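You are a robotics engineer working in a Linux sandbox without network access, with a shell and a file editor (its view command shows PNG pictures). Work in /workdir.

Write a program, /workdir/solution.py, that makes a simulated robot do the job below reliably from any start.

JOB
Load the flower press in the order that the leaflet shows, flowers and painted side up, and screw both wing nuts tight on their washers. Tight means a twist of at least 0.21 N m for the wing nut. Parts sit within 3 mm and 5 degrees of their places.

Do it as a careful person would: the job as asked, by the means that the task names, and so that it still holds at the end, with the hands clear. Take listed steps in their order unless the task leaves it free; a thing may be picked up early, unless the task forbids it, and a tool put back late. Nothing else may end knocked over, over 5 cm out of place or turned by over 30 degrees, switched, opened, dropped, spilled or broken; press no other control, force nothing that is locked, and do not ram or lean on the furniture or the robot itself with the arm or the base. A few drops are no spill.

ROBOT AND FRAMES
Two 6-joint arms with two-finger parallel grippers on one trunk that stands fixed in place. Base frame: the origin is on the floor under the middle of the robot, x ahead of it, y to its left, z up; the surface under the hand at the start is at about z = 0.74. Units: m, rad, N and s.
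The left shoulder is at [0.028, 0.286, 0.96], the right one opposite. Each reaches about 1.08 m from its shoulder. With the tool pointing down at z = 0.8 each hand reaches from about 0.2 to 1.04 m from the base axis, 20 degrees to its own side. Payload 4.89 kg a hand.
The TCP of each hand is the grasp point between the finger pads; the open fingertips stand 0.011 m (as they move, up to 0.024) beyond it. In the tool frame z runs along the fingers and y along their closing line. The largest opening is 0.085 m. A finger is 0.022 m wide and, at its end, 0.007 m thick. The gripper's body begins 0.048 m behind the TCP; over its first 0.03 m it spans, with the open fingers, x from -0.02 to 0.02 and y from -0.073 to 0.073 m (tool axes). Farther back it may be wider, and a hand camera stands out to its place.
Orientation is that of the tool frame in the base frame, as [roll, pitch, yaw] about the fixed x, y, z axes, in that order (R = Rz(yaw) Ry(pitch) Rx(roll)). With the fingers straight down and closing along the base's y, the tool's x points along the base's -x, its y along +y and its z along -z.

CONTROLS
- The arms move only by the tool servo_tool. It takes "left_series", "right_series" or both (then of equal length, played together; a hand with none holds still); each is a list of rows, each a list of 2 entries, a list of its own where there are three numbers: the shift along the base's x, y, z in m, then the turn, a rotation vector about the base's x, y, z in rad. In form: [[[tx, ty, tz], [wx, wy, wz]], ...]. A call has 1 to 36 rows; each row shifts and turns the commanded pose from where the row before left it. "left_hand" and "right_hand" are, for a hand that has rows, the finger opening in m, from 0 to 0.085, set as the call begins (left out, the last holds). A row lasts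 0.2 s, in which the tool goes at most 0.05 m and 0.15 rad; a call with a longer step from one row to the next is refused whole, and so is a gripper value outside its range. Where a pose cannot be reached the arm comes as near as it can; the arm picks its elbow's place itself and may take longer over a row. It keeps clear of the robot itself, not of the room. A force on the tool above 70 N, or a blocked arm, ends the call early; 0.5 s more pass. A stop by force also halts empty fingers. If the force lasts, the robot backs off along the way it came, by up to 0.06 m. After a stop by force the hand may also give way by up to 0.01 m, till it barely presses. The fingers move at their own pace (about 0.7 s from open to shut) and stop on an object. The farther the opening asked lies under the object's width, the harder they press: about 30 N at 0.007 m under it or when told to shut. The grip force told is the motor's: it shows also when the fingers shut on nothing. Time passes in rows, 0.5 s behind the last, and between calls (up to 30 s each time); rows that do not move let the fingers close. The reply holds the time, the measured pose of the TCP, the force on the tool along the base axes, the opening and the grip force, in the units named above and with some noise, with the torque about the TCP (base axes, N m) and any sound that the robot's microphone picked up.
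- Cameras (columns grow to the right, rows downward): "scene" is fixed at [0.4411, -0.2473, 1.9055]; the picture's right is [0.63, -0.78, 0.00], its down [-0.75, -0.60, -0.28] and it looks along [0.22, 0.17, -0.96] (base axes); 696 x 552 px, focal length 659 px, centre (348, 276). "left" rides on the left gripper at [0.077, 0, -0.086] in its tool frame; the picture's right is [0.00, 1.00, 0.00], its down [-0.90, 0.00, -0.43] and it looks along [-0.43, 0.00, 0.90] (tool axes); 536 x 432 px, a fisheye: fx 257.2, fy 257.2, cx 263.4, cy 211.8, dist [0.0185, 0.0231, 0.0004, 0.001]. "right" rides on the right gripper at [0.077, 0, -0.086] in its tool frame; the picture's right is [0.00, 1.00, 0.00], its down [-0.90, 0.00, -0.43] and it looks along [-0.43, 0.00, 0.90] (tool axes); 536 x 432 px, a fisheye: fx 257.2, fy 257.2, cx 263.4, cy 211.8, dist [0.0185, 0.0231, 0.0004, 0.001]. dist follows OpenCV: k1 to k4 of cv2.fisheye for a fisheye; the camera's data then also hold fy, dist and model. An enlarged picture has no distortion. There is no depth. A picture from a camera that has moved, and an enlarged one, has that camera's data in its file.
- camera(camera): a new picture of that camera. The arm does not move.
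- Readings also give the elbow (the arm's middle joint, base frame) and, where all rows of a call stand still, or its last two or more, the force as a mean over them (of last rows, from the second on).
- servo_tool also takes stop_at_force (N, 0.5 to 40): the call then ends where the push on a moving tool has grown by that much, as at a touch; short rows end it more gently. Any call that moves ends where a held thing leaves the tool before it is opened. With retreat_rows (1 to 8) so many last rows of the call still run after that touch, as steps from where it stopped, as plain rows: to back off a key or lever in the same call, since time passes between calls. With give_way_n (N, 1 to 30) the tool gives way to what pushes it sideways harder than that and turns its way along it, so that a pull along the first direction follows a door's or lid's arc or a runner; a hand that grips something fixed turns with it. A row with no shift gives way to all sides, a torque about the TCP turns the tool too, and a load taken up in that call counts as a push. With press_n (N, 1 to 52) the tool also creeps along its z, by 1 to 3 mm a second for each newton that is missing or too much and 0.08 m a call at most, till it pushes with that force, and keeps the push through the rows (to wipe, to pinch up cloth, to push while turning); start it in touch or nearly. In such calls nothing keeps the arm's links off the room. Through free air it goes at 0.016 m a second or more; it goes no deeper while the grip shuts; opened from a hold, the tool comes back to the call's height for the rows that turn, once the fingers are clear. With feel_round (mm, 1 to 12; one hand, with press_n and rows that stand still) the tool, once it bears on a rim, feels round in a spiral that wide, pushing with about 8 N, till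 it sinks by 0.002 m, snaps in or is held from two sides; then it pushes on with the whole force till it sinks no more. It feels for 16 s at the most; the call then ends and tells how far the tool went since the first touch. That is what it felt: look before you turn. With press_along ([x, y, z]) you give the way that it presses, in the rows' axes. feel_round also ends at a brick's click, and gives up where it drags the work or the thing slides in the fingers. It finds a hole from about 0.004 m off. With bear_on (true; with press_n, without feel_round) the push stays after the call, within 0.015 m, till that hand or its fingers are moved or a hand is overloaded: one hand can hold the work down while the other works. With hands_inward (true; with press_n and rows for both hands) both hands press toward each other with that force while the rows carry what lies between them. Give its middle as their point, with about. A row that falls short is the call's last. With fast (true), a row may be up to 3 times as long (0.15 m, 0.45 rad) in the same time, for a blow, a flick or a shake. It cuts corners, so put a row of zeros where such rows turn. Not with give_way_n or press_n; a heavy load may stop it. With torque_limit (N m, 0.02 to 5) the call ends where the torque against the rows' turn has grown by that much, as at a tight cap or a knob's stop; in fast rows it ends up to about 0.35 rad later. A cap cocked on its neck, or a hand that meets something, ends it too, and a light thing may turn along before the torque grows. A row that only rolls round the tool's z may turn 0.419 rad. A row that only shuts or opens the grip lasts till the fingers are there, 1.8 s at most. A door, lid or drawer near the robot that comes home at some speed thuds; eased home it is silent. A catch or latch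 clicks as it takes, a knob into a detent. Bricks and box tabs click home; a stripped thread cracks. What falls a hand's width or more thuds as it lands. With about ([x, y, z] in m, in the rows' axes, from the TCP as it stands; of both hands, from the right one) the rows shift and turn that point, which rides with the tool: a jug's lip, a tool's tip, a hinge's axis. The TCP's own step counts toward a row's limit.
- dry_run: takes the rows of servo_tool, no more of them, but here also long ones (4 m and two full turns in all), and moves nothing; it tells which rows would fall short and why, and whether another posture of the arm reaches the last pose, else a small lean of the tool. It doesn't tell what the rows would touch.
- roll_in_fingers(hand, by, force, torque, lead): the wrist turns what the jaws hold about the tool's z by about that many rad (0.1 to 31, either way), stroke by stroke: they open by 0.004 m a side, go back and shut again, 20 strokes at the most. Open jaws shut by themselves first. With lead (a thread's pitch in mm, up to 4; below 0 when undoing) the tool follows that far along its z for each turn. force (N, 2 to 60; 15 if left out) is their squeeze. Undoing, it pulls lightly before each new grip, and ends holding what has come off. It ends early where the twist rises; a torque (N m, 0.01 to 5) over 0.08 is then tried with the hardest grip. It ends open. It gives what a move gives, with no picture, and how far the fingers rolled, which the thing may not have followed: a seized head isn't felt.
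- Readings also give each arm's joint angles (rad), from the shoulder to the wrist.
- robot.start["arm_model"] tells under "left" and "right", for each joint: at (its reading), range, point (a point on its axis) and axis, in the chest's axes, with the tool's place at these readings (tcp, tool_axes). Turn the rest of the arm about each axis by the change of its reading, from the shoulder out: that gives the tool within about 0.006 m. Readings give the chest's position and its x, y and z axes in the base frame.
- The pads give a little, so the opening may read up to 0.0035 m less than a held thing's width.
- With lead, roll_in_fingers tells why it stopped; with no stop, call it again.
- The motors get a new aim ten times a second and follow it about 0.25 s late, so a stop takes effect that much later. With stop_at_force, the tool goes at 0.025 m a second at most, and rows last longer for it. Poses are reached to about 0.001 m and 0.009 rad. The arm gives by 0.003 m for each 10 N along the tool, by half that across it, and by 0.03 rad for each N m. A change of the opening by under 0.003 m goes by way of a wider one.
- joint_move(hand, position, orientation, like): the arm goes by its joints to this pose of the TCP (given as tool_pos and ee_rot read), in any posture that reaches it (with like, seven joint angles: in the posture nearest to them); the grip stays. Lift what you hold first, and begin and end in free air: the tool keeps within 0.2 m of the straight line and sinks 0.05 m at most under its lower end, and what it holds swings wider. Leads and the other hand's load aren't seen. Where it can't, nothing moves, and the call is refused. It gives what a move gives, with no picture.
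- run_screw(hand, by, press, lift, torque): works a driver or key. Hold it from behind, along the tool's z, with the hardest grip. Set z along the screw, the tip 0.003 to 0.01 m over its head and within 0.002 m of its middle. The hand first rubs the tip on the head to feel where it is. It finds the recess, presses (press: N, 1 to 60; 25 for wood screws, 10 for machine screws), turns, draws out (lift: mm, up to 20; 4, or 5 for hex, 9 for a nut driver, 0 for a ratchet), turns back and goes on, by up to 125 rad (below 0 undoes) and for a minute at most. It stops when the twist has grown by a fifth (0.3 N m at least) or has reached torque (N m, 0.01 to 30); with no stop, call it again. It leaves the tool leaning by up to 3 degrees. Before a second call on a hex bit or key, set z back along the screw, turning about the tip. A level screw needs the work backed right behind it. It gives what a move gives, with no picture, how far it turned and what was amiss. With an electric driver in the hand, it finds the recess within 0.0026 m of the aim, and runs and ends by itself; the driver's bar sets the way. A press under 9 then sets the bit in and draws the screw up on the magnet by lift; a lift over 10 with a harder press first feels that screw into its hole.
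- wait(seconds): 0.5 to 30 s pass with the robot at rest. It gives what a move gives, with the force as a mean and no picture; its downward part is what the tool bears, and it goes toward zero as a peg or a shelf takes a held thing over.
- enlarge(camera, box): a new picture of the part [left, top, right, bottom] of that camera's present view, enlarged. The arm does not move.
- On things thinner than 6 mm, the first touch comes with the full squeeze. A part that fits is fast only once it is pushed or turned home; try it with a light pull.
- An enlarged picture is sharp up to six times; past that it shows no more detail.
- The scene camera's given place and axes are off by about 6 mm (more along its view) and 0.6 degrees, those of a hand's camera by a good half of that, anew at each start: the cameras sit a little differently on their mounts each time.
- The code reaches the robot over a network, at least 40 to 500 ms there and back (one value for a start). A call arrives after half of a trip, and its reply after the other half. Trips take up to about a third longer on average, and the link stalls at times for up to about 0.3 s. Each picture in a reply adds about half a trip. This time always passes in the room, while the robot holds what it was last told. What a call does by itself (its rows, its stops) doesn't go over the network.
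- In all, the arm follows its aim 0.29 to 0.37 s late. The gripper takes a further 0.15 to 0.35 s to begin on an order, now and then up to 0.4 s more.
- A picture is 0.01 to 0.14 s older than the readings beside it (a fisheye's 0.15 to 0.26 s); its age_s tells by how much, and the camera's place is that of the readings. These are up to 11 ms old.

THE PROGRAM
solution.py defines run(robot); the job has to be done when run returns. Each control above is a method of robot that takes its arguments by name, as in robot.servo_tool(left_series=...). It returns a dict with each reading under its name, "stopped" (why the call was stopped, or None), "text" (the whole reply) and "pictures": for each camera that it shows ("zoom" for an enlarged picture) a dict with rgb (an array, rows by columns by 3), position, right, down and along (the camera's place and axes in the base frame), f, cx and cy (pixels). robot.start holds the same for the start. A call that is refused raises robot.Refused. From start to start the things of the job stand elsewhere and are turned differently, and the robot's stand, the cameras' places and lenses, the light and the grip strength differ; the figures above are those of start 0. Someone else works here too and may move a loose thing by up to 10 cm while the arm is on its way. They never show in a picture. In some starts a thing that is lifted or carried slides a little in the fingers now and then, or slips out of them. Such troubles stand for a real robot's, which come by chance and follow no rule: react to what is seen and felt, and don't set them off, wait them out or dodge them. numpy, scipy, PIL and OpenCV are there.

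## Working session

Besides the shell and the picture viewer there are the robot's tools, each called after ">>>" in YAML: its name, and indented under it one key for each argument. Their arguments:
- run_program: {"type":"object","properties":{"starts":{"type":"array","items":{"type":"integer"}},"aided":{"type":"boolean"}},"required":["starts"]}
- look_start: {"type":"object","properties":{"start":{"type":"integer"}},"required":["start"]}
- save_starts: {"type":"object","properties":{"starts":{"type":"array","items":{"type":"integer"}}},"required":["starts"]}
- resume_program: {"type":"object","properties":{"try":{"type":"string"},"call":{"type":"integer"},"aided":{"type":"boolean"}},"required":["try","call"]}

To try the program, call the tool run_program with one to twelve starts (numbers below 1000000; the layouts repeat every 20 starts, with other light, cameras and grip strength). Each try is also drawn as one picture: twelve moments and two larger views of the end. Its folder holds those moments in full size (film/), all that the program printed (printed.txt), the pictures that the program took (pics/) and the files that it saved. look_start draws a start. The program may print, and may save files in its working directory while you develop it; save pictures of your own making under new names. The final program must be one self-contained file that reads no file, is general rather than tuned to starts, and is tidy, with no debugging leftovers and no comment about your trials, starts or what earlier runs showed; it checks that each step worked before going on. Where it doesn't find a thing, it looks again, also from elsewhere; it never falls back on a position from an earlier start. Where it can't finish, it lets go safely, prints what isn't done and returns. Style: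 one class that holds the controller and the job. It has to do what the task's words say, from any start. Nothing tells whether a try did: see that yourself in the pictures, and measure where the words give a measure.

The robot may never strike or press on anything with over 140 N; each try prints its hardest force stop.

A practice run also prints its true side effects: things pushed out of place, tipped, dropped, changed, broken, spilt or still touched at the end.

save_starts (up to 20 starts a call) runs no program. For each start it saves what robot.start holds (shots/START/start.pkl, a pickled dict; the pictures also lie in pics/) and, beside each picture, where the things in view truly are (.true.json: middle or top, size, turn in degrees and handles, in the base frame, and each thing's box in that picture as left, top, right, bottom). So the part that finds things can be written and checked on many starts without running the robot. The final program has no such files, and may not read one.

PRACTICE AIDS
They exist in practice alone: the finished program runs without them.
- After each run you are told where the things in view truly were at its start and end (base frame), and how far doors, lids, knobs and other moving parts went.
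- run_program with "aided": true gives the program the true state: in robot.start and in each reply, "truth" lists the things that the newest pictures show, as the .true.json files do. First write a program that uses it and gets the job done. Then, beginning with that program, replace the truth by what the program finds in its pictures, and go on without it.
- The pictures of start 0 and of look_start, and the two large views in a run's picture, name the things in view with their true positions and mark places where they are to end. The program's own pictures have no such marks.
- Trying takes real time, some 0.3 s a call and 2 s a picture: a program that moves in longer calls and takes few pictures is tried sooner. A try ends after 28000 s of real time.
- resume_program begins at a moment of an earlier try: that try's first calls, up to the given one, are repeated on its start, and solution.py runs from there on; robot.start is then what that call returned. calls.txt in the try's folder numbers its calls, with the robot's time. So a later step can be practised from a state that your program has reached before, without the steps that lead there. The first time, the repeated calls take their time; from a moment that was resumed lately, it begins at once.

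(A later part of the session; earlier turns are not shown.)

>>> run_program:
  starts: [181,183,184,185,187,188,190,191,192,193,194,195]
  aided: true

```text
start 181: the program ran to its end; ended at 1064 s after 548 calls; force stops 1, the hardest at 70 N; side effects: none; picture: runs/039_start181/film.png
truly, at the start (base frame, m): flower press base middle [0.622, -0.094, 0.77], turned 161.0 degrees; corrugated spacer middle [0.655, 0.136, 0.764], turned 20.0 degrees; flower blotter middle [0.628, 0.21, 0.763], turned 20.0 degrees; pink blotter middle [0.661, -0.268, 0.763], turned -15.0 degrees; corrugated spacer middle [0.641, -0.343, 0.764], turned -15.0 degrees; flower blotter middle [0.601, -0.494, 0.763], turned -15.0 degrees; pink blotter middle [0.575, 0.356, 0.763], turned 20.0 degrees; corrugated spacer middle [0.601, 0.283, 0.764], turned 20.0 degrees; press top board middle [0.621, -0.419, 0.766], turned -15.0 degrees; washer middle [0.538, 0.112, 0.762], turned -70.0 degrees; washer middle [0.543, -0.254, 0.762], turned -105.0 degrees; wing nut middle [0.484, 0.238, 0.757], turned 89.0 degrees; wing nut middle [0.481, -0.444, 0.757], turned 147.0 degrees; blotter tray middle [0.594, 0.239, 0.753], turned -70.0 degrees; spacer tray middle [0.61, -0.375, 0.753], turned -105.0 degrees
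truly, at the end (base frame, m): flower press base middle [0.622, -0.093, 0.77], turned 162.0 degrees; corrugated spacer middle [0.622, -0.092, 0.767], turned -18.0 degrees; flower blotter middle [0.622, -0.093, 0.762], turned -18.0 degrees; pink blotter middle [0.622, -0.094, 0.772], turned -18.0 degrees; corrugated spacer middle [0.622, -0.094, 0.775], turned -18.0 degrees; flower blotter middle [0.622, -0.093, 0.77], turned -18.0 degrees; pink blotter middle [0.623, -0.093, 0.764], turned -18.0 degrees; corrugated spacer middle [0.623, -0.093, 0.759], turned -18.0 degrees; press top board middle [0.623, -0.094, 0.781], turned -18.0 degrees; washer middle [0.556, -0.072, 0.786], turned -65.0 degrees; washer middle [0.688, -0.115, 0.786], turned -118.0 degrees; wing nut middle [0.689, -0.115, 0.796], turned 58.0 degrees; wing nut middle [0.556, -0.071, 0.796], turned 170.0 degrees; spacer tray middle [0.61, -0.375, 0.753], turned -105.0 degrees; blotter tray middle [0.594, 0.239, 0.753], turned -70.0 degrees

start 183: the program ran to its end; ended at 1032 s after 551 calls; force stops 0; side effects: none; picture: runs/039_start183/film.png
truly, at the start (base frame, m): flower press base middle [0.71, -0.023, 0.77], turned 156.0 degrees; corrugated spacer middle [0.672, 0.15, 0.764], turned 7.0 degrees; flower blotter middle [0.662, 0.228, 0.763], turned 7.0 degrees; pink blotter middle [0.71, -0.253, 0.763], turned -19.0 degrees; corrugated spacer middle [0.685, -0.326, 0.764], turned -19.0 degrees; flower blotter middle [0.635, -0.474, 0.763], turned -19.0 degrees; pink blotter middle [0.643, 0.382, 0.763], turned 7.0 degrees; corrugated spacer middle [0.653, 0.305, 0.764], turned 7.0 degrees; press top board middle [0.66, -0.4, 0.767], turned -19.0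 degrees; washer middle [0.553, 0.153, 0.762], turned -83.0 degrees; washer middle [0.593, -0.231, 0.762], turned -109.0 degrees; wing nut middle [0.543, -0.093, 0.749], turned -100.0 degrees; wing nut middle [0.515, 0.05, 0.749], turned -170.0 degrees; blotter tray middle [0.636, 0.264, 0.753], turned -83.0 degrees; spacer tray middle [0.652, -0.356, 0.753], turned -109.0 degrees
truly, at the end (base frame, m): flower press base middle [0.71, -0.023, 0.77], turned 157.0 degrees; corrugated spacer middle [0.71, -0.024, 0.767], turned -23.0 degrees; flower blotter middle [0.71, -0.023, 0.762], turned -23.0 degrees; pink blotter middle [0.711, -0.023, 0.772], turned -23.0 degrees; corrugated spacer middle [0.711, -0.024, 0.775], turned -23.0 degrees; flower blotter middle [0.711, -0.023, 0.77], turned -23.0 degrees; pink blotter middle [0.71, -0.023, 0.764], turned -23.0 degrees; corrugated spacer middle [0.711, -0.024, 0.759], turned -23.0 degrees; press top board middle [0.71, -0.023, 0.781], turned -23.0 degrees; washer middle [0.774, -0.051, 0.786], turned -71.0 degrees; washer middle [0.646, 0.005, 0.786], turned -114.0 degrees; wing nut middle [0.646, 0.004, 0.796], turned -136.0 degrees; wing nut middle [0.775, -0.051, 0.796], turned 130.0 degrees; spacer tray middle [0.652, -0.357, 0.753], turned -109.0 degrees; blotter tray middle [0.636, 0.264, 0.753], turned -83.0 degrees

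start 184: the program ran to its end; ended at 997 s after 515 calls; force stops 0; side effects: none; picture: runs/039_start184/film.png
truly, at the start (base frame, m): flower press base middle [0.658, 0.087, 0.77], turned 165.0 degrees; corrugated spacer middle [0.664, 0.235, 0.764], turned -7.0 degrees; flower blotter middle [0.674, 0.312, 0.763], turned -7.0 degrees; pink blotter middle [0.632, -0.092, 0.763], turned 17.0 degrees; corrugated spacer middle [0.655, -0.166, 0.764], turned 17.0 degrees; flower blotter middle [0.702, -0.315, 0.763], turned 17.0 degrees; pink blotter middle [0.693, 0.467, 0.763], turned -7.0 degrees; corrugated spacer middle [0.683, 0.39, 0.764], turned -7.0 degrees; press top board middle [0.679, -0.241, 0.767], turned 17.0 degrees; washer middle [0.549, 0.266, 0.762], turned -97.0 degrees; washer middle [0.524, -0.143, 0.762], turned -73.0 degrees; wing nut middle [0.542, 0.304, 0.757], turned 143.0 degrees; wing nut middle [0.566, -0.269, 0.757], turned -37.0 degrees; spacer tray middle [0.646, -0.21, 0.753], turned -73.0 degrees; blotter tray middle [0.657, 0.354, 0.753], turned -97.0 degrees
truly, at the end (base frame, m): flower press base middle [0.657, 0.088, 0.77], turned 165.0 degrees; corrugated spacer middle [0.656, 0.088, 0.759], turned -15.0 degrees; flower blotter middle [0.656, 0.088, 0.762], turned -15.0 degrees; pink blotter middle [0.657, 0.088, 0.772], turned -16.0 degrees; corrugated spacer middle [0.657, 0.088, 0.775], turned -15.0 degrees; flower blotter middle [0.656, 0.089, 0.77], turned -15.0 degrees; pink blotter middle [0.656, 0.087, 0.764], turned -15.0 degrees; corrugated spacer middle [0.656, 0.088, 0.767], turned -15.0 degrees; press top board middle [0.656, 0.087, 0.781], turned -15.0 degrees; washer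 middle [0.724, 0.07, 0.786], turned -106.0 degrees; washer middle [0.59, 0.106, 0.786], turned -72.0 degrees; wing nut middle [0.724, 0.069, 0.796], turned 57.0 degrees; wing nut middle [0.589, 0.106, 0.796], turned -96.0 degrees; blotter tray middle [0.657, 0.354, 0.753], turned -97.0 degrees; spacer tray middle [0.646, -0.21, 0.753], turned -73.0 degrees

start 185: the program ran to its end; ended at 1075 s after 592 calls; force stops 0; side effects: none; picture: runs/039_start185/film.png
truly, at the start (base frame, m): flower press base middle [0.575, -0.084, 0.77], turned -174.0 degrees; corrugated spacer middle [0.627, 0.167, 0.764], turned -3.0 degrees; flower blotter middle [0.632, 0.245, 0.763], turned -3.0 degrees; pink blotter middle [0.655, -0.245, 0.763], turned -10.0 degrees; corrugated spacer middle [0.641, -0.321, 0.764], turned -10.0 degrees; flower blotter middle [0.614, -0.475, 0.763], turned -10.0 degrees; pink blotter middle [0.641, 0.4, 0.763], turned -3.0 degrees; corrugated spacer middle [0.636, 0.323, 0.764], turned -3.0 degrees; press top board middle [0.627, -0.398, 0.767], turned -10.0 degrees; washer middle [0.51, 0.191, 0.762], turned -93.0 degrees; washer middle [0.536, -0.24, 0.762], turned -100.0 degrees; wing nut middle [0.424, 0.202, 0.749], turned 117.0 degrees; wing nut middle [0.423, -0.277, 0.749], turned 111.0 degrees; blotter tray middle [0.612, 0.285, 0.753], turned -93.0 degrees; spacer tray middle [0.613, -0.356, 0.753], turned -100.0 degrees; flower press leaflet middle [0.909, 0.028, 0.873], turned -95.0 degrees
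truly, at the end (base frame, m): flower press base middle [0.576, -0.08, 0.77], turned -175.0 degrees; corrugated spacer middle [0.576, -0.079, 0.767], turned 5.0 degrees; flower blotter middle [0.576, -0.079, 0.762], turned 5.0 degrees; pink blotter middle [0.577, -0.08, 0.772], turned 5.0 degrees; corrugated spacer middle [0.577, -0.079, 0.775], turned 5.0 degrees; flower blotter middle [0.576, -0.079, 0.77], turned 5.0 degrees; pink blotter middle [0.577, -0.08, 0.764], turned 5.0 degrees; corrugated spacer middle [0.577, -0.079, 0.759], turned 5.0 degrees; press top board middle [0.576, -0.08, 0.781], turned 5.0 degrees; washer middle [0.507, -0.086, 0.786], turned -99.0 degrees; washer middle [0.646, -0.073, 0.786], turned -107.0 degrees; wing nut middle [0.507, -0.086, 0.796], turned 81.0 degrees; wing nut middle [0.646, -0.073, 0.796], turned 87.0 degrees; spacer tray middle [0.613, -0.356, 0.753], turned -100.0 degrees; blotter tray middle [0.612, 0.285, 0.753], turned -93.0 degrees

start 187: the program ran to its end; ended at 1041 s after 548 calls; force stops 0; side effects: none; picture: runs/039_start187/film.png
truly, at the start (base frame, m): flower press base middle [0.651, 0.041, 0.77], turned 36.0 degrees; corrugated spacer middle [0.642, 0.217, 0.764], turned -1.0 degrees; flower blotter middle [0.644, 0.295, 0.763], turned -1.0 degrees; pink blotter middle [0.661, -0.221, 0.763], turned 2.0 degrees; corrugated spacer middle [0.663, -0.299, 0.764], turned 2.0 degrees; flower blotter middle [0.667, -0.455, 0.763], turned 2.0 degrees; pink blotter middle [0.647, 0.451, 0.763], turned -1.0 degrees; corrugated spacer middle [0.646, 0.373, 0.764], turned -1.0 degrees; press top board middle [0.665, -0.377, 0.767], turned 2.0 degrees; washer middle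 [0.525, 0.236, 0.762], turned -91.0 degrees; washer middle [0.543, -0.241, 0.762], turned -88.0 degrees; wing nut middle [0.442, 0.333, 0.749], turned 151.0 degrees; wing nut middle [0.456, -0.027, 0.749], turned 137.0 degrees; blotter tray middle [0.623, 0.334, 0.753], turned -91.0 degrees; spacer tray middle [0.642, -0.338, 0.753], turned -88.0 degrees; flower press leaflet middle [0.897, 0.075, 0.873], turned -91.0 degrees
truly, at the end (base frame, m): flower press base middle [0.651, 0.042, 0.77], turned 36.0 degrees; corrugated spacer middle [0.651, 0.043, 0.767], turned 36.0 degrees; flower blotter middle [0.651, 0.042, 0.762], turned 36.0 degrees; pink blotter middle [0.65, 0.042, 0.772], turned 36.0 degrees; corrugated spacer middle [0.651, 0.042, 0.775], turned 36.0 degrees; flower blotter middle [0.65, 0.042, 0.77], turned 36.0 degrees; pink blotter middle [0.651, 0.043, 0.764], turned 36.0 degrees; corrugated spacer middle [0.65, 0.041, 0.759], turned 36.0 degrees; press top board middle [0.651, 0.042, 0.781], turned 36.0 degrees; washer middle [0.707, 0.083, 0.786], turned -92.0 degrees; washer middle [0.594, 0.001, 0.786], turned -87.0 degrees; wing nut middle [0.594, 0.001, 0.796], turned 119.0 degrees; wing nut middle [0.707, 0.083, 0.796], turned 98.0 degrees; blotter tray middle [0.623, 0.333, 0.753], turned -91.0 degrees; spacer tray middle [0.642, -0.338, 0.753], turned -88.0 degrees

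start 188: the program ran to its end; ended at 914 s after 540 calls; force stops 0; side effects: none; picture: runs/039_start188/film.png
truly, at the start (base frame, m): flower press base middle [0.763, 0.028, 0.77], turned -71.0 degrees; corrugated spacer middle [0.734, 0.211, 0.764], turned -5.0 degrees; flower blotter middle [0.741, 0.289, 0.763], turned -5.0 degrees; pink blotter middle [0.709, -0.14, 0.763], turned 2.0 degrees; corrugated spacer middle [0.711, -0.218, 0.764], turned 2.0 degrees; flower blotter middle [0.715, -0.374, 0.763], turned 2.0 degrees; pink blotter middle [0.754, 0.444, 0.763], turned -5.0 degrees; corrugated spacer middle [0.747, 0.367, 0.764], turned -5.0 degrees; press top board middle [0.713, -0.296, 0.766], turned 2.0 degrees; washer middle [0.618, 0.238, 0.762], turned -95.0 degrees; washer middle [0.591, -0.16, 0.762], turned -88.0 degrees; wing nut middle [0.655, -0.055, 0.749], turned -156.0 degrees; wing nut middle [0.552, -0.204, 0.749], turned 60.0 degrees; blotter tray middle [0.722, 0.329, 0.753], turned -95.0 degrees; spacer tray middle [0.69, -0.257, 0.753], turned -88.0 degrees
truly, at the end (base frame, m): flower press base middle [0.749, 0.023, 0.77], turned -80.0 degrees; corrugated spacer middle [0.749, 0.023, 0.767], turned -81.0 degrees; flower blotter middle [0.749, 0.022, 0.762], turned -80.0 degrees; pink blotter middle [0.749, 0.023, 0.772], turned -80.0 degrees; corrugated spacer middle [0.749, 0.022, 0.775], turned -80.0 degrees; flower blotter middle [0.749, 0.022, 0.77], turned -80.0 degrees; pink blotter middle [0.749, 0.022, 0.764], turned -80.0 degrees; corrugated spacer middle [0.748, 0.022, 0.759], turned -80.0 degrees; press top board middle [0.748, 0.022, 0.781], turned -80.0 degrees; washer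 middle [0.738, 0.092, 0.786], turned -110.0 degrees; washer middle [0.761, -0.046, 0.786], turned -94.0 degrees; wing nut middle [0.761, -0.046, 0.796], turned -179.0 degrees; wing nut middle [0.737, 0.092, 0.796], turned 20.0 degrees; blotter tray middle [0.722, 0.329, 0.753], turned -95.0 degrees; spacer tray middle [0.69, -0.258, 0.753], turned -88.0 degrees

start 190: the program ran to its end; ended at 1369 s after 883 calls; force stops 0; side effects: none; picture: runs/039_start190/film.png
truly, at the start (base frame, m): flower press base middle [0.573, -0.051, 0.77], turned -87.0 degrees; corrugated spacer middle [0.608, 0.132, 0.764], turned 8.0 degrees; flower blotter middle [0.597, 0.209, 0.763], turned 8.0 degrees; pink blotter middle [0.562, -0.213, 0.763], turned 1.0 degrees; corrugated spacer middle [0.563, -0.291, 0.764], turned 1.0 degrees; flower blotter middle [0.565, -0.447, 0.763], turned 1.0 degrees; pink blotter middle [0.574, 0.363, 0.763], turned 8.0 degrees; corrugated spacer middle [0.585, 0.286, 0.764], turned 8.0 degrees; press top board middle [0.564, -0.369, 0.767], turned 1.0 degrees; washer middle [0.489, 0.132, 0.762], turned -82.0 degrees; washer middle [0.444, -0.232, 0.762], turned -89.0 degrees; wing nut middle [0.469, -0.011, 0.749], turned -130.0 degrees; wing nut middle [0.609, -0.554, 0.749], turned 81.0 degrees; spacer tray middle [0.541, -0.33, 0.753], turned -89.0 degrees; blotter tray middle [0.569, 0.245, 0.753], turned -82.0 degrees; flower press leaflet middle [0.87, -0.01, 0.873], turned -101.0 degrees
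truly, at the end (base frame, m): flower press base middle [0.573, -0.052, 0.77], turned -88.0 degrees; corrugated spacer middle [0.573, -0.052, 0.767], turned -88.0 degrees; flower blotter middle [0.573, -0.053, 0.762], turned -88.0 degrees; pink blotter middle [0.573, -0.052, 0.771], turned -88.0 degrees; corrugated spacer middle [0.573, -0.052, 0.774], turned -88.0 degrees; flower blotter middle [0.573, -0.052, 0.77], turned -89.0 degrees; pink blotter middle [0.572, -0.052, 0.764], turned -89.0 degrees; corrugated spacer middle [0.573, -0.052, 0.759], turned -89.0 degrees; press top board middle [0.573, -0.052, 0.781], turned -88.0 degrees; washer middle [0.575, -0.122, 0.786], turned -74.0 degrees; washer middle [0.571, 0.018, 0.786], turned -89.0 degrees; wing nut middle [0.575, -0.122, 0.802], turned -129.0 degrees; wing nut middle [0.674, 0.09, 0.749], turned 167.0 degrees; spacer tray middle [0.541, -0.33, 0.753], turned -89.0 degrees; blotter tray middle [0.569, 0.245, 0.753], turned -82.0 degrees

start 191: the program ran to its end; ended at 1069 s after 511 calls; force stops 0; side effects: none; picture: runs/039_start191/film.png
truly, at the start (base frame, m): flower press base middle [0.43, -0.117, 0.77], turned -79.0 degrees; corrugated spacer middle [0.61, 0.07, 0.764], turned 10.0 degrees; flower blotter middle [0.597, 0.147, 0.763], turned 10.0 degrees; pink blotter middle [0.549, -0.344, 0.763], turned 13.0 degrees; corrugated spacer middle [0.567, -0.42, 0.764], turned 13.0 degrees; flower blotter middle [0.601, -0.572, 0.763], turned 13.0 degrees; pink blotter middle [0.571, 0.301, 0.763], turned 10.0 degrees; corrugated spacer middle [0.584, 0.224, 0.764], turned 10.0 degrees; press top board middle [0.584, -0.496, 0.767], turned 13.0 degrees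; washer middle [0.491, 0.067, 0.762], turned -80.0 degrees; washer middle [0.438, -0.387, 0.762], turned -77.0 degrees; wing nut middle [0.658, -0.163, 0.749], turned 38.0 degrees; wing nut middle [0.632, -0.227, 0.749], turned -63.0 degrees; spacer tray middle [0.554, -0.463, 0.753], turned -77.0 degrees; blotter tray middle [0.569, 0.182, 0.753], turned -80.0 degrees; flower press leaflet middle [0.847, -0.191, 0.873], turned -90.0 degrees
truly, at the end (base frame, m): flower press base middle [0.428, -0.116, 0.77], turned -80.0 degrees; corrugated spacer middle [0.428, -0.116, 0.767], turned -80.0 degrees; flower blotter middle [0.428, -0.115, 0.762], turned -80.0 degrees; pink blotter middle [0.428, -0.116, 0.772], turned -80.0 degrees; corrugated spacer middle [0.428, -0.116, 0.775], turned -80.0 degrees; flower blotter middle [0.428, -0.115, 0.77], turned -80.0 degrees; pink blotter middle [0.428, -0.116, 0.764], turned -80.0 degrees; corrugated spacer middle [0.428, -0.116, 0.759], turned -80.0 degrees; press top board middle [0.428, -0.115, 0.781], turned -80.0 degrees; washer middle [0.439, -0.185, 0.786], turned -72.0 degrees; washer middle [0.415, -0.048, 0.786], turned -72.0 degrees; wing nut middle [0.415, -0.047, 0.796], turned 10.0 degrees; wing nut middle [0.44, -0.185, 0.796], turned 16.0 degrees; spacer tray middle [0.554, -0.463, 0.753], turned -77.0 degrees; blotter tray middle [0.568, 0.184, 0.753], turned -80.0 degrees

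start 192: the program ran to its end; ended at 900 s after 473 calls; force stops 0; side effects: none; picture: runs/039_start192/film.png
truly, at the start (base frame, m): flower press base middle [0.749, 0.054, 0.77], turned 37.0 degrees; corrugated spacer middle [0.794, 0.249, 0.764], turned 7.0 degrees; flower blotter middle [0.784, 0.326, 0.763], turned 7.0 degrees; pink blotter middle [0.755, -0.151, 0.763], turned 13.0 degrees; corrugated spacer middle [0.772, -0.227, 0.764], turned 13.0 degrees; flower blotter middle [0.807, -0.379, 0.763], turned 13.0 degrees; pink blotter middle [0.765, 0.481, 0.763], turned 7.0 degrees; corrugated spacer middle [0.775, 0.404, 0.764], turned 7.0 degrees; press top board middle [0.79, -0.303, 0.767], turned 13.0 degrees; washer middle [0.675, 0.251, 0.762], turned -83.0 degrees; washer middle [0.644, -0.194, 0.762], turned -77.0 degrees; wing nut middle [0.581, 0.002, 0.749], turned -29.0 degrees; wing nut middle [0.612, 0.136, 0.749], turned 74.0 degrees; blotter tray middle [0.758, 0.362, 0.753], turned -83.0 degrees; spacer tray middle [0.76, -0.27, 0.753], turned -77.0 degrees
truly, at the end (base frame, m): flower press base middle [0.75, 0.054, 0.77], turned 36.0 degrees; corrugated spacer middle [0.75, 0.054, 0.767], turned 37.0 degrees; flower blotter middle [0.75, 0.054, 0.762], turned 37.0 degrees; pink blotter middle [0.751, 0.054, 0.772], turned 36.0 degrees; corrugated spacer middle [0.75, 0.055, 0.775], turned 36.0 degrees; flower blotter middle [0.75, 0.054, 0.77], turned 37.0 degrees; pink blotter middle [0.75, 0.054, 0.764], turned 37.0 degrees; corrugated spacer middle [0.75, 0.054, 0.759], turned 36.0 degrees; press top board middle [0.75, 0.054, 0.781], turned 36.0 degrees; washer middle [0.806, 0.096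, 0.786], turned -76.0 degrees; washer middle [0.694, 0.013, 0.786], turned -66.0 degrees; wing nut middle [0.693, 0.012, 0.796], turned -56.0 degrees; wing nut middle [0.806, 0.095, 0.796], turned -29.0 degrees; blotter tray middle [0.758, 0.362, 0.753], turned -83.0 degrees; spacer tray middle [0.76, -0.271, 0.753], turned -77.0 degrees

start 193: the program ran to its end; ended at 1280 s after 568 calls; force stops 0; side effects: none; picture: runs/039_start193/film.png
truly, at the start (base frame, m): flower press base middle [0.572, -0.062, 0.77], turned 31.0 degrees; corrugated spacer middle [0.713, 0.094, 0.764], turned -2.0 degrees; flower blotter middle [0.716, 0.172, 0.763], turned -2.0 degrees; pink blotter middle [0.676, -0.259, 0.763], turned 8.0 degrees; corrugated spacer middle [0.687, -0.336, 0.764], turned 8.0 degrees; flower blotter middle [0.71, -0.491, 0.763], turned 8.0 degrees; pink blotter middle [0.722, 0.328, 0.763], turned -2.0 degrees; corrugated spacer middle [0.719, 0.25, 0.764], turned -2.0 degrees; press top board middle [0.699, -0.413, 0.767], turned 8.0 degrees; washer middle [0.596, 0.115, 0.762], turned -92.0 degrees; washer middle [0.562, -0.293, 0.762], turned -82.0 degrees; wing nut middle [0.661, 0.472, 0.749], turned -152.0 degrees; wing nut middle [0.714, -0.064, 0.749], turned 52.0 degrees; spacer tray middle [0.671, -0.378, 0.753], turned -82.0 degrees; blotter tray middle [0.696, 0.212, 0.753], turned -92.0 degrees; flower press leaflet middle [0.983, -0.074, 0.873], turned -80.0 degrees
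truly, at the end (base frame, m): flower press base middle [0.573, -0.061, 0.77], turned 31.0 degrees; corrugated spacer middle [0.574, -0.062, 0.767], turned 31.0 degrees; flower blotter middle [0.573, -0.062, 0.762], turned 31.0 degrees; pink blotter middle [0.573, -0.061, 0.772], turned 31.0 degrees; corrugated spacer middle [0.573, -0.062, 0.775], turned 31.0 degrees; flower blotter middle [0.572, -0.061, 0.77], turned 31.0 degrees; pink blotter middle [0.572, -0.061, 0.764], turned 31.0 degrees; corrugated spacer middle [0.573, -0.062, 0.759], turned 31.0 degrees; press top board middle [0.572, -0.062, 0.781], turned 31.0 degrees; washer middle [0.513, -0.097, 0.786], turned -93.0 degrees; washer middle [0.633, -0.026, 0.786], turned -70.0 degrees; wing nut middle [0.513, -0.097, 0.796], turned 176.0 degrees; wing nut middle [0.633, -0.025, 0.796], turned 0.0 degrees; spacer tray middle [0.67, -0.377, 0.753], turned -82.0 degrees; blotter tray middle [0.696, 0.212, 0.753], turned -92.0 degrees

start 194: the program ran to its end; ended at 1012 s after 566 calls; force stops 1, the hardest at 70 N; side effects: none; picture: runs/039_start194/film.png
truly, at the start (base frame, m): flower press base middle [0.635, -0.116, 0.77], turned -11.0 degrees; corrugated spacer middle [0.705, 0.111, 0.764], turned 19.0 degrees; flower blotter middle [0.68, 0.185, 0.763], turned 19.0 degrees; pink blotter middle [0.712, -0.318, 0.763], turned -7.0 degrees; corrugated spacer middle [0.703, -0.396, 0.764], turned -7.0 degrees; flower blotter middle [0.685, -0.551, 0.763], turned -7.0 degrees; pink blotter middle [0.63, 0.333, 0.763], turned 19.0 degrees; corrugated spacer middle [0.655, 0.259, 0.764], turned 19.0 degrees; press top board middle [0.694, -0.473, 0.767],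 turned -7.0 degrees; washer middle [0.588, 0.09, 0.762], turned -71.0 degrees; washer middle [0.593, -0.321, 0.762], turned -97.0 degrees; wing nut middle [0.489, -0.09, 0.749], turned 40.0 degrees; wing nut middle [0.573, -0.211, 0.749], turned 41.0 degrees; spacer tray middle [0.677, -0.432, 0.753], turned -97.0 degrees; blotter tray middle [0.647, 0.215, 0.753], turned -71.0 degrees
truly, at the end (base frame, m): flower press base middle [0.633, -0.117, 0.77], turned -11.0 degrees; corrugated spacer middle [0.633, -0.117, 0.767], turned -11.0 degrees; flower blotter middle [0.633, -0.116, 0.762], turned -11.0 degrees; pink blotter middle [0.632, -0.117, 0.772], turned -10.0 degrees; corrugated spacer middle [0.633, -0.117, 0.775], turned -11.0 degrees; flower blotter middle [0.633, -0.117, 0.77], turned -11.0 degrees; pink blotter middle [0.633, -0.116, 0.764], turned -11.0 degrees; corrugated spacer middle [0.634, -0.117, 0.759], turned -10.0 degrees; press top board middle [0.634, -0.117, 0.781], turned -11.0 degrees; washer middle [0.564, -0.105, 0.786], turned -66.0 degrees; washer middle [0.701, -0.13, 0.786], turned -105.0 degrees; wing nut middle [0.564, -0.104, 0.796], turned 8.0 degrees; wing nut middle [0.702, -0.13, 0.796], turned 15.0 degrees; spacer tray middle [0.677, -0.432, 0.753], turned -97.0 degrees; blotter tray middle [0.647, 0.215, 0.753], turned -71.0 degrees

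start 195: the program ran to its end; ended at 1121 s after 551 calls; force stops 0; side effects: none; picture: runs/039_start195/film.png
truly, at the start (base frame, m): flower press base middle [0.755, -0.012, 0.77], turned -177.0 degrees; corrugated spacer middle [0.734, 0.151, 0.764], turned 3.0 degrees; flower blotter middle [0.73, 0.229, 0.763], turned 3.0 degrees; pink blotter middle [0.713, -0.191, 0.763], turned -1.0 degrees; corrugated spacer middle [0.712, -0.269, 0.764], turned -1.0 degrees; flower blotter middle [0.709, -0.425, 0.763], turned -1.0 degrees; pink blotter middle [0.722, 0.384, 0.763], turned 3.0 degrees; corrugated spacer middle [0.726, 0.307, 0.764], turned 3.0 degrees; press top board middle [0.711, -0.347, 0.767], turned -1.0 degrees; washer middle [0.615, 0.162, 0.762], turned -87.0 degrees; washer middle [0.595, -0.206, 0.762], turned -91.0 degrees; wing nut middle [0.542, -0.034, 0.749], turned 112.0 degrees; wing nut middle [0.774, -0.555, 0.749], turned 87.0 degrees; spacer tray middle [0.689, -0.308, 0.753], turned -91.0 degrees; blotter tray middle [0.706, 0.266, 0.753], turned -87.0 degrees
truly, at the end (base frame, m): flower press base middle [0.754, -0.015, 0.77], turned -177.0 degrees; corrugated spacer middle [0.754, -0.015, 0.767], turned 3.0 degrees; flower blotter middle [0.753, -0.015, 0.762], turned 3.0 degrees; pink blotter middle [0.754, -0.014, 0.772], turned 3.0 degrees; corrugated spacer middle [0.754, -0.014, 0.775], turned 3.0 degrees; flower blotter middle [0.754, -0.014, 0.77], turned 3.0 degrees; pink blotter middle [0.753, -0.015, 0.764], turned 3.0 degrees; corrugated spacer middle [0.753, -0.015, 0.759], turned 3.0 degrees; press top board middle [0.754, -0.014, 0.781], turned 3.0 degrees; washer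 middle [0.684, -0.019, 0.786], turned -62.0 degrees; washer middle [0.823, -0.011, 0.786], turned -94.0 degrees; wing nut middle [0.684, -0.019, 0.796], turned 67.0 degrees; wing nut middle [0.824, -0.011, 0.796], turned 170.0 degrees; spacer tray middle [0.689, -0.308, 0.753], turned -91.0 degrees; blotter tray middle [0.706, 0.266, 0.753], turned -87.0 degrees
```

```bash
cd /workdir/dev; for d in ../runs/039_*; do echo "== ${d##*start}"; grep -h "RIM\|RESULT\|TURNED\|SETBACK" $d/log.txt | sed 's/^\[[0-9]* [0-9]*s /[/' | grep -v "tightening.*None 0\|checking.*None 0" | cut -c1-130 | head -9; done
```

```text
== 181
[v89] RIM [0.574 0.061] 0.35 0.076
[v96] SETBACK the part has slipped out of the fingers
[v109] RESULT setting on wing nut 1 None 1 143 [-0.     0.003 -0.    -0.    -0.    -0.008]
[v124] RESULT setting on wing nut 2 None 0 55 [-0.001  0.003 -0.    -0.    -0.    -0.007]
[v130] TURNED [ 0.002  0.002 -0.    -0.    -0.    -0.001]
[v132] RESULT away None [0. 0. 0. 0. 0. 0.]
[v134] RESULT leaving the press in its place None 0 45 [0. 0. 0. 0. 0. 0.]
== 183
[v105] RIM [ 0.666 -0.192] -0.33 0.078
[v116] RESULT setting on wing nut 1 None 0 78 [ 0.002 -0.001 -0.    -0.    -0.     0.003]
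[v134] RESULT setting on wing nut 2 None 0 73 [ 0.002  0.    -0.     0.     0.     0.001]
[v140] TURNED [ 0.005  0.001 -0.     0.     0.     0.042]
[v142] RESULT away None [0. 0. 0. 0. 0. 0.]
[v144] RESULT leaving the press in its place None 0 50 [0. 0. 0. 0. 0. 0.]
== 184
[v87] RIM [0.676 0.513] -0.12 0.079
[v100] RESULT setting on wing nut 1 None 0 134 [ 0.     0.001 -0.     0.     0.     0.002]
[v114] RESULT setting on wing nut 2 None 0 62 [-0.     0.001 -0.     0.     0.     0.005]
[v120] TURNED [ 0.     0.002 -0.     0.     0.    -0.007]
[v122] RESULT away None [0. 0. 0. 0. 0. 0.]
[v124] RESULT leaving the press in its place None 0 46 [0. 0. 0. 0. 0. 0.]
== 185
[v89] RIM [0.684 0.121] -0.05 0.079
[v96] SETBACK a pose is out of reach
[v112] RESULT setting on wing nut 1 None 1 215 [-0.002 -0.     0.     0.    -0.    -0.   ]
[v128] RESULT setting on wing nut 2 None 0 70 [-0.002 -0.     0.    -0.    -0.    -0.004]
[v134] TURNED [-0.003 -0.001  0.    -0.    -0.    -0.011]
[v136] RESULT away None [0. 0. 0. 0. 0. 0.]
[v142] RESULT leaving the press in its place None 0 55 [ 0.002  0.002  0.    -0.     0.    -0.021]
== 187
[v83] RIM [0.626 0.494] -0.02 0.076
[v90] SETBACK the fingers cannot get round the wing nut
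[v105] RESULT setting on wing nut 1 None 1 204 [ 0.    -0.     0.     0.    -0.    -0.012]
[v120] RESULT setting on wing nut 2 None 0 65 [ 0.    -0.001  0.     0.    -0.    -0.015]
[v126] TURNED [ 0.001 -0.001  0.     0.    -0.    -0.023]
[v128] RESULT away None [0. 0. 0. 0. 0. 0.]
[v130] RESULT leaving the press in its place None 0 41 [0. 0. 0. 0. 0. 0.]
== 188
[v84] RIM [0.628 0.177] -0.09 0.077
[v97] RESULT setting on wing nut 1 None 0 137 [-0.001 -0.003 -0.     0.     0.     0.002]
[v109] RESULT setting on wing nut 2 None 0 61 [-0.001 -0.001 -0.     0.     0.     0.007]
[v115] TURNED [-0.001  0.    -0.     0.     0.     0.017]
[v120] RESULT away None [-0.013 -0.003  0.    -0.    -0.     0.287]
[v121] RESULT leaving the press in its place None 0 12 [-0.013 -0.003  0.    -0.    -0.    -0.163]
== 190
[v90] RIM [0.67  0.098] 0.14 0.078
[v97] SETBACK the fingers cannot get round the wing nut
[v111] RESULT setting on wing nut 1 None 1 158 [-0.001  0.    -0.     0.     0.    -0.011]
[v120] SETBACK the fingers cannot get round the wing nut
[v129] SETBACK the fingers cannot get round the wing nut
[v140] SETBACK the fingers cannot get round the wing nut
[v151] SETBACK the fingers cannot get round the wing nut
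[v162] SETBACK the fingers cannot get round the wing nut
[v173] SETBACK the fingers cannot get round the wing nut
== 191
[v90] RIM [0.597 0.024] 0.17 0.079
[v103] RESULT setting on wing nut 1 None 0 134 [ 0.001 -0.    -0.     0.     0.     0.001]
[v114] RESULT setting on wing nut 2 None 0 47 [-0.     0.001 -0.     0.     0.     0.007]
[v120] TURNED [ 0.     0.002 -0.     0.     0.    -0.   ]
[v122] RESULT away None [0. 0. 0. 0. 0. 0.]
[v128] RESULT leaving the press in its place None 0 52 [-0.002 -0.     0.    -0.     0.    -0.015]
== 192
[v84] RIM [0.857 0.213] 0.12 0.08
[v95] RESULT setting on wing nut 1 None 0 84 [-0.     0.    -0.     0.    -0.     0.017]
[v106] RESULT setting on wing nut 2 None 0 34 [-0.002  0.001  0.     0.    -0.     0.009]
[v112] TURNED [-0.002 -0.001  0.     0.    -0.     0.001]
[v114] RESULT away None [0. 0. 0. 0. 0. 0.]
[v116] RESULT leaving the press in its place None 0 46 [0. 0. 0. 0. 0. 0.]
== 193
[v56] SETBACK the part has slipped out of the fingers
[v89] RIM [ 0.688 -0.214] 0.14 0.08
[v102] RESULT setting on wing nut 1 None 0 156 [-0.001 -0.001 -0.     0.    -0.    -0.006]
[v110] SETBACK the part has slipped out of the fingers
[v127] RESULT setting on wing nut 2 None 1 118 [-0.001 -0.002 -0.    -0.    -0.    -0.006]
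[v133] TURNED [-0.001 -0.003 -0.     0.    -0.    -0.016]
[v135] RESULT away None [0. 0. 0. 0. 0. 0.]
[v137] RESULT leaving the press in its place None 0 52 [0. 0. 0. 0. 0. 0.]
== 194
[v89] RIM [0.699 0.064] 0.33 0.079
[v96] SETBACK the fingers cannot get round the wing nut
[v111] RESULT setting on wing nut 1 None 1 200 [-0.    -0.     0.     0.     0.    -0.001]
[v122] RESULT setting on wing nut 2 None 0 39 [-0.001  0.     0.     0.     0.     0.001]
[v128] TURNED [-0.001 -0.002  0.     0.     0.    -0.022]
[v134] RESULT away None [ 0.    -0.002  0.    -0.    -0.     0.024]
[v136] RESULT leaving the press in its place None 0 51 [0. 0. 0. 0. 0. 0.]
== 195
[v93] RIM [ 0.772 -0.149] -0.02 0.077
[v106] RESULT setting on wing nut 1 None 0 166 [ 0.    -0.    -0.    -0.     0.     0.006]
[v122] RESULT setting on wing nut 2 None 0 81 [-0.006 -0.001 -0.    -0.     0.    -0.066]
[v128] TURNED [-0.005  0.001 -0.    -0.     0.    -0.076]
[v130] RESULT away None [0. 0. 0. 0. 0. 0.]
[v132] RESULT leaving the press in its place None 0 49 [0. 0. 0. 0. 0. 0.]
```

```bash
cd /workdir/runs; for s in 181 194; do echo "== $s"; n=$(grep -n "stopped.*force\|70 N" 039_start$s/log.txt | grep -v "as much as was asked\|torque grew" | head -1 | cut -d: -f1); sed -n "$((n-8)),$((n+6))p" 039_start$s/log.txt | cut -c1-190; done
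```

```text
== 181
[474 866s v128] stroke False 0.0044 [0.6894, -0.115, 0.8233] 1.54 -1.64 0.0049 [-0.1, -0.3, 0.2] [-0.03, -0.01, 0.01]
[475 870s v128] settled 0 [-0.3  0.6 -0.3  0.1 -3.6 -4.1]
[476 874s v128] stroke False 0.0038 [0.6894, -0.1146, 0.8227] 1.6 -1.66 0.0052 [-2.1, 0.2, 4.2] [-0.03, 0.07, 0.06]
[478 878s v128] settled 1 [ 0.4  0.5  0.4 -0.   1.6  4.5]
[479 882s v128] stroke False 0.0024 [0.6892, -0.1141, 0.8213] 1.59 -1.65 0.0054 [-1.8, -1.0, 7.3] [0.02, 0.03, 0.05]
[481 886s v128] settled 1 [ 0.1  0.2  0.9  2.1 -3.5 -2.4]
[482 890s v128] stroke False 0.0019 [0.6899, -0.114, 0.8208] 1.61 -1.65 0.0056 [-1.7, -0.5, 6.8] [-0.01, 0.05, 0.03]
[484 894s v128] settled 1 [-0.3 -0.7 -0.1 -0.1  1.6  3.7]
[486 898s v128] stopped: stopped in row 1 (right hand): the force on the tool passed its limit at 70 N (the reading [0.6897, -0.1126, 0.8209]
[486 898s v128] stroke True 0.002 [0.6897, -0.1126, 0.8209] 1.62 1.61 0.0055 [-0.9, -0.3, 2.1] [-0.01, 0.03, -0.03]
[488 901s v128] settled 1 [-0.1 -0.4  0.8 -0.1  0.6 -1.3]
[490 916s v128] stroke True 0.0013 [0.6901, -0.1144, 0.8202] 1.74 -1.65 0.0051 [-5.1, -4.4, 21.0] [-0.11, 0.13, 0.03]
[494 921s v128] settled 3 [ 0.3 -0.8  0.4 -2.  -1.6  7. ]
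[496 936s v128] stroke True 0.0008 [0.6894, -0.1144, 0.8197] 1.59 -1.65 0.0051 [-4.3, -4.5, 20.9] [-0.11, 0.13, 0.07]
[498 940s v128] settled 1 [ 0.1  0.1  0.4 -3.  -1.7 -0. ]
== 194
[505 880s v126] settled 0 [ 0.7  0.   1.3  3.  -1.7 -2.6]
[506 884s v126] stroke False 0.0052 [0.7015, -0.1323, 0.8241] 1.55 -1.65 0.0032 [0.0, 1.0, 6.2] [0.01, 0.01, 0.03]
[508 888s v126] settled 1 [0.5 0.2 0.4 0.1 1.6 2.6]
[509 892s v126] stroke False 0.0052 [0.7016, -0.1324, 0.8241] 1.5 -1.65 0.0034 [-1.0, -0.9, 5.3] [-0.03, 0.0, 0.06]
[511 896s v126] settled 1 [ 0.1 -0.1 -0.1 -3.   0.6  2.7]
[512 899s v126] stopped: stopped in row 7 (right hand): the torque grew by the amount asked; the commanded pose is  [0.7016, -0.1323, 0.8239]
[512 899s v126] stroke False 0.005 [0.7016, -0.1323, 0.8239] 1.52 0.72 0.0038 [-0.7, -0.1, 1.6] [0.01, -0.01, 0.05]
[513 900s v126] settled 0 [ 0.3  0.1  0.5 -0.9  6.1  3.5]
[515 904s v126] stopped: stopped in row 1 (right hand): the force on the tool passed its limit at 70 N (the reading [0.7017, -0.1322, 0.8194]
[515 904s v126] stroke True 0.0005 [0.7017, -0.1322, 0.8194] 0.76 0.76 0.0057 [-1.8, 0.2, 1.7] [0.01, 0.06, 0.01]
[517 907s v126] settled 1 [-0.  -0.3  0.7  1.2  6.2  2.8]
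[519 919s v126] stopped: stopped in row 17 (right hand): the torque grew by the amount asked; the commanded pose is [0.7026, -0.1321, 0.8194]
[519 919s v126] stroke True 0.0005 [0.7026, -0.1321, 0.8194] 0.89 0.13 0.0063 [-0.9, -1.5, 1.7] [0.01, -0.03, 0.13]
[521 922s v126] settled 1 [-0.3 -0.1  0.  -0.   2.1  2.1]
[523 932s v126] stopped: stopped in row 12 (right hand): the torque grew by the amount asked; the commanded pose is [0.7029, -0.1322, 0.8193]
```

```bash
cd /workdir/runs; sed -n '483,488p' 039_start181/calls.txt | cut -c1-420; echo; sed -n '511,517p' 039_start194/calls.txt | cut -c1-420; echo; grep -n "stroke" 039_start194/log.txt | cut -c1-150 | tail -24; grep -l "passed its limit" 0[23]*/log.txt
```

```text
483 893.6 s servo_tool
484 894.5 s servo_tool
485 896.5 s servo_tool
486 897.9 s servo_tool
487 899.7 s servo_tool
488 900.6 s servo_tool

511 895.9 s servo_tool
512 898.8 s servo_tool
513 900.5 s servo_tool
514 902.6 s servo_tool
515 904.0 s servo_tool
516 905.7 s servo_tool
517 906.6 s servo_tool

307:[452 730s v124] stroke False 0.0052 [0.5642, -0.1041, 0.8241] 1.51 -1.65 0.0034 [-1.3, -0.9, 6.5] [-0.01, 0.03, 0.03]
309:[455 738s v124] stroke False 0.0052 [0.5643, -0.1034, 0.8241] 1.52 -1.65 0.0034 [-1.7, -0.9, 7.1] [-0.03, 0.04, 0.1]
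311:[458 746s v124] stroke False 0.0037 [0.564, -0.1041, 0.8226] 1.52 -1.65 0.0057 [-2.5, -0.9, 3.0] [0.0, 0.06, 0.04]
313:[460 753s v124] stroke False 0.005 [0.5643, -0.1042, 0.8239] 1.62 -1.65 0.0036 [-2.1, -1.1, 7.0] [-0.01, 0.06, 0.05]
316:[463 760s v124] stroke False 0.004 [0.5643, -0.1034, 0.8229] 1.53 0.67 0.0052 [0.5, -0.4, 0.2] [-0.04, 0.01, -0.01]
319:[466 775s v124] stroke True 0.0004 [0.5656, -0.1035, 0.8193] 0.78 0.04 0.0066 [-0.1, -0.4, 3.0] [-0.03, 0.04, 0.19]
322:[470 788s v124] stroke True 0.0006 [0.5654, -0.1036, 0.8195] 0.21 -0.02 0.0069 [0.4, 1.1, 1.5] [0.02, 0.0, 0.2]
328:[477 805s v126] stroke False 0.0061 [0.7018, -0.132, 0.825] 0.85 -1.65 0.0029 [-0.8, 0.7, 3.9] [0.0, 0.03, 0.04]
330:[480 813s v126] stroke False 0.0053 [0.7015, -0.132, 0.8242] 1.5 -1.64 0.0029 [0.3, 1.3, 4.4] [0.05, 0.0, 0.06]
332:[483 821s v126] stroke False 0.0052 [0.702, -0.1318, 0.8241] 1.51 -1.65 0.0034 [-1.1, -1.0, 4.7] [0.0, 0.01, 0.01]
334:[485 828s v126] stroke False 0.0052 [0.7021, -0.1318, 0.8241] 1.52 -1.65 0.0032 [-0.9, -0.9, 3.8] [-0.03, 0.0, 0.02]
336:[488 836s v126] stroke False 0.0052 [0.7018, -0.1326, 0.8241] 1.5 -1.65 0.0029 [-0.8, -1.8, 4.7] [-0.03, 0.08, 0.03]
338:[491 844s v126] stroke False 0.005 [0.7019, -0.1322, 0.8239] 1.49 -1.65 0.0033 [-0.1, 2.1, 7.1] [0.07, 0.04, 0.02]
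340:[494 852s v126] stroke False 0.0049 [0.702, -0.1323, 0.8238] 1.52 -1.65 0.0033 [-1.0, -0.8, 6.4] [-0.02, 0.04, 0.03]
342:[497 860s v126] stroke False 0.0052 [0.7019, -0.1321, 0.8241] 1.51 -1.65 0.003 [-0.2, 0.6, 4.7] [-0.02, 0.03, 0.07]
344:[501 869s v126] stroke False 0.0052 [0.7023, -0.132, 0.8241] 1.5 -1.65 0.0032 [-1.3, -1.8, 7.3] [-0.04, 0.05, 0.05]
346:[504 877s v126] stroke False 0.0047 [0.7018, -0.1323, 0.8236] 1.51 -1.65 0.0039 [-1.9, 0.0, 7.2] [-0.02, 0.04, 0.03]
348:[506 884s v126] stroke False 0.0052 [0.7015, -0.1323, 0.8241] 1.55 -1.65 0.0032 [0.0, 1.0, 6.2] [0.01, 0.01, 0.03]
350:[509 892s v126] stroke False 0.0052 [0.7016, -0.1324, 0.8241] 1.5 -1.65 0.0034 [-1.0, -0.9, 5.3] [-0.03, 0.0, 0.06]
353:[512 899s v126] stroke False 0.005 [0.7016, -0.1323, 0.8239] 1.52 0.72 0.0038 [-0.7, -0.1, 1.6] [0.01, -0.01, 0.05]
356:[515 904s v126] stroke True 0.0005 [0.7017, -0.1322, 0.8194] 0.76 0.76 0.0057 [-1.8, 0.2, 1.7] [0.01, 0.06, 0.01]
359:[519 919s v126] stroke True 0.0005 [0.7026, -0.1321, 0.8194] 0.89 0.13 0.0063 [-0.9, -1.5, 1.7] [0.01, -0.03, 0.13]
362:[523 932s v126] stroke True 0.0004 [0.7029, -0.1322, 0.8193] 0.29 0.07 0.0068 [0.1, -0.4, 2.3] [-0.06, 0.03, 0.17]
369:[531 953s v128] stroke True 0.0006 [0.565, -0.1035, 0.8195] 0.15 -0.1 0.0072 [0.1, 0.0, 0.5] [0.02, -0.06, 0.18]
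039_start181/log.txt
039_start194/log.txt
```

```bash
cd /workdir/runs; awk '/STEP setting on wing nut 2/{p=1} p' 039_start190/log.txt | grep -v "settled\|as much as was asked\|\] base \[\|\] bolt \[" | cut -c1-150 | head -50; echo ======; awk '/STEP leaving/{p=1} p' 039_start188/log.txt | cut -c1-170 | head -40
```

```text
[369 554s v111] STEP setting on wing nut 2
[372 559s v112] wing nut [([0.672, 0.093, 0.753], 0.0, 0.59), ([0.491, 0.137, 0.753], 0.0, 0.59)]
[375 564s v113] wing nut [([0.572, -0.058, 0.793], 0.0, 0.57)]
[378 570s v114] wing nut [([0.674, 0.093, 0.753], 0.0, 1.17)]
[380 574s v115] wing nut [([0.674, 0.09, 0.753], 0.0, 0.91)]
[381 574s v116] small wing nut [0.6742 0.0902 0.7481] -0.224 support 0.92
[386 581s v119] wing nut [([0.674, 0.09, 0.753], 0.0, 1.08)]
[387 581s v120] small wing nut [0.674  0.0901 0.748 ] -0.224 support 0.92
[391 590s v120] take depth -0.0077 along 0 lean 0.0 of -0.0005
[397 598s v120] take depth -0.0078 along -0.009 lean 0.0 of -0.0005
[402 606s v120] take depth -0.0078 along 0.009 lean 0.0 of -0.0005
[406 614s v120] take depth -0.0134 along 0 lean 0.45 of -0.0028
[410 623s v120] take depth -0.0054 along 0 lean 0.45 of -0.0028
[410 623s v120] SETBACK the fingers cannot get round the wing nut
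[415 627s v122] small wing nut [0.5712 0.018  0.7877] -1.391 support 0.3
[417 630s v123] wing nut [([0.671, 0.093, 0.753], 0.0, 0.72), ([0.49, 0.136, 0.753], 0.0, 0.59)]
[419 634s v124] wing nut [([0.674, 0.09, 0.753], 0.0, 1.07)]
[420 634s v125] small wing nut [0.6741 0.0902 0.7482] -0.224 support 0.92
[425 641s v128] wing nut [([0.675, 0.09, 0.753], 0.0, 0.97)]
[426 641s v129] small wing nut [0.6742 0.0902 0.7484] -0.224 support 0.92
[430 650s v129] take depth -0.0075 along 0 lean 0.0 of -0.0005
[435 658s v129] take depth -0.0074 along -0.009 lean 0.0 of -0.0005
[440 666s v129] take depth -0.0074 along 0.009 lean 0.0 of -0.0005
[444 674s v129] take depth -0.0127 along 0 lean 0.45 of -0.0028
[449 684s v129] take depth -0.0052 along 0 lean 0.45 of -0.0028
[449 684s v129] SETBACK the fingers cannot get round the wing nut
[454 688s v131] small wing nut [0.5706 0.0174 0.8278] -1.311 support 0.57
[456 692s v132] wing nut [([0.671, 0.093, 0.753], 0.0, 0.67), ([0.49, 0.136, 0.753], 0.0, 0.59)]
[459 696s v133] wing nut [([0.572, -0.058, 0.793], 0.0, 0.59)]
[462 702s v134] wing nut [([0.674, 0.094, 0.753], 0.0, 1.16)]
[464 706s v135] wing nut [([0.674, 0.09, 0.753], 0.0, 0.94)]
[465 706s v136] small wing nut [0.674  0.0903 0.7481] -0.224 support 0.94
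[470 713s v139] wing nut [([0.675, 0.09, 0.753], 0.0, 0.95)]
[471 713s v140] small wing nut [0.6742 0.0902 0.7479] -0.224 support 0.92
[474 722s v140] take depth -0.0079 along 0 lean 0.0 of -0.0005
[478 728s v140] take depth -0.008 along -0.009 lean 0.0 of -0.0005
[483 736s v140] take depth -0.0078 along 0.009 lean 0.0 of -0.0005
[489 746s v140] take depth -0.0134 along 0 lean 0.45 of -0.0028
[495 756s v140] take depth -0.0057 along 0 lean 0.45 of -0.0028
[495 756s v140] SETBACK the fingers cannot get round the wing nut
[500 761s v142] small wing nut [0.5708 0.0179 0.787 ] -1.518 support 0.26
[502 764s v143] wing nut [([0.672, 0.093, 0.753], 0.0, 0.64), ([0.491, 0.137, 0.753], 0.0, 0.6)]
[505 769s v144] wing nut [([0.572, -0.058, 0.793], 0.0, 0.59)]
[508 775s v145] wing nut [([0.674, 0.093, 0.753], 0.0, 1.14)]
[510 779s v146] wing nut [([0.674, 0.09, 0.753], 0.0, 1.02)]
[511 779s v147] small wing nut [0.674  0.0902 0.7482] -0.223 support 0.94
[516 787s v150] wing nut [([0.675, 0.09, 0.753], 0.0, 0.98)]
[517 787s v151] small wing nut [0.6742 0.09   0.7481] -0.224 support 0.92
[520 795s v151] take depth -0.0077 along 0 lean 0.0 of -0.0005
[525 803s v151] take depth -0.0078 along -0.009 lean 0.0 of -0.0005
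======
[524 896s v115] STEP leaving the press in its place
[524 896s v115] TURNED [-0.001  0.    -0.     0.     0.     0.017]
[527 898s v116] base [0.756  0.0294 0.756 ] -1.2562 support 0.06 3
[527 898s v116] base [0.7483 0.022  0.7558] -1.3915 support 0.67 3
[527 898s v116] base [0.7483 0.022  0.7558] -1.3916 support 0.67 3
[529 900s v117] base guess [0.748 0.02 ]
[531 903s v118] base [0.7488 0.0224 0.7559] -1.3922 support 1.0 3
[533 905s v119] base [0.7475 0.0219 0.756 ] -1.3925 support 1.0 3
[535 906s v120] base [0.7482 0.022  0.756 ] -1.3921 support 0.67 3
[535 906s v120] base [0.7482 0.0221 0.7559] -1.3921 support 0.67 3
[535 906s v120] RESULT away None [-0.013 -0.003  0.    -0.    -0.     0.287]
[537 908s v121] base [0.7483 0.0221 0.756 ] -1.3907 support 0.67 3
[537 908s v121] base [0.7483 0.0221 0.7558] -1.3908 support 0.67 3
[537 908s v121] RESULT leaving the press in its place None 0 12 [-0.013 -0.003  0.    -0.    -0.    -0.163]
```

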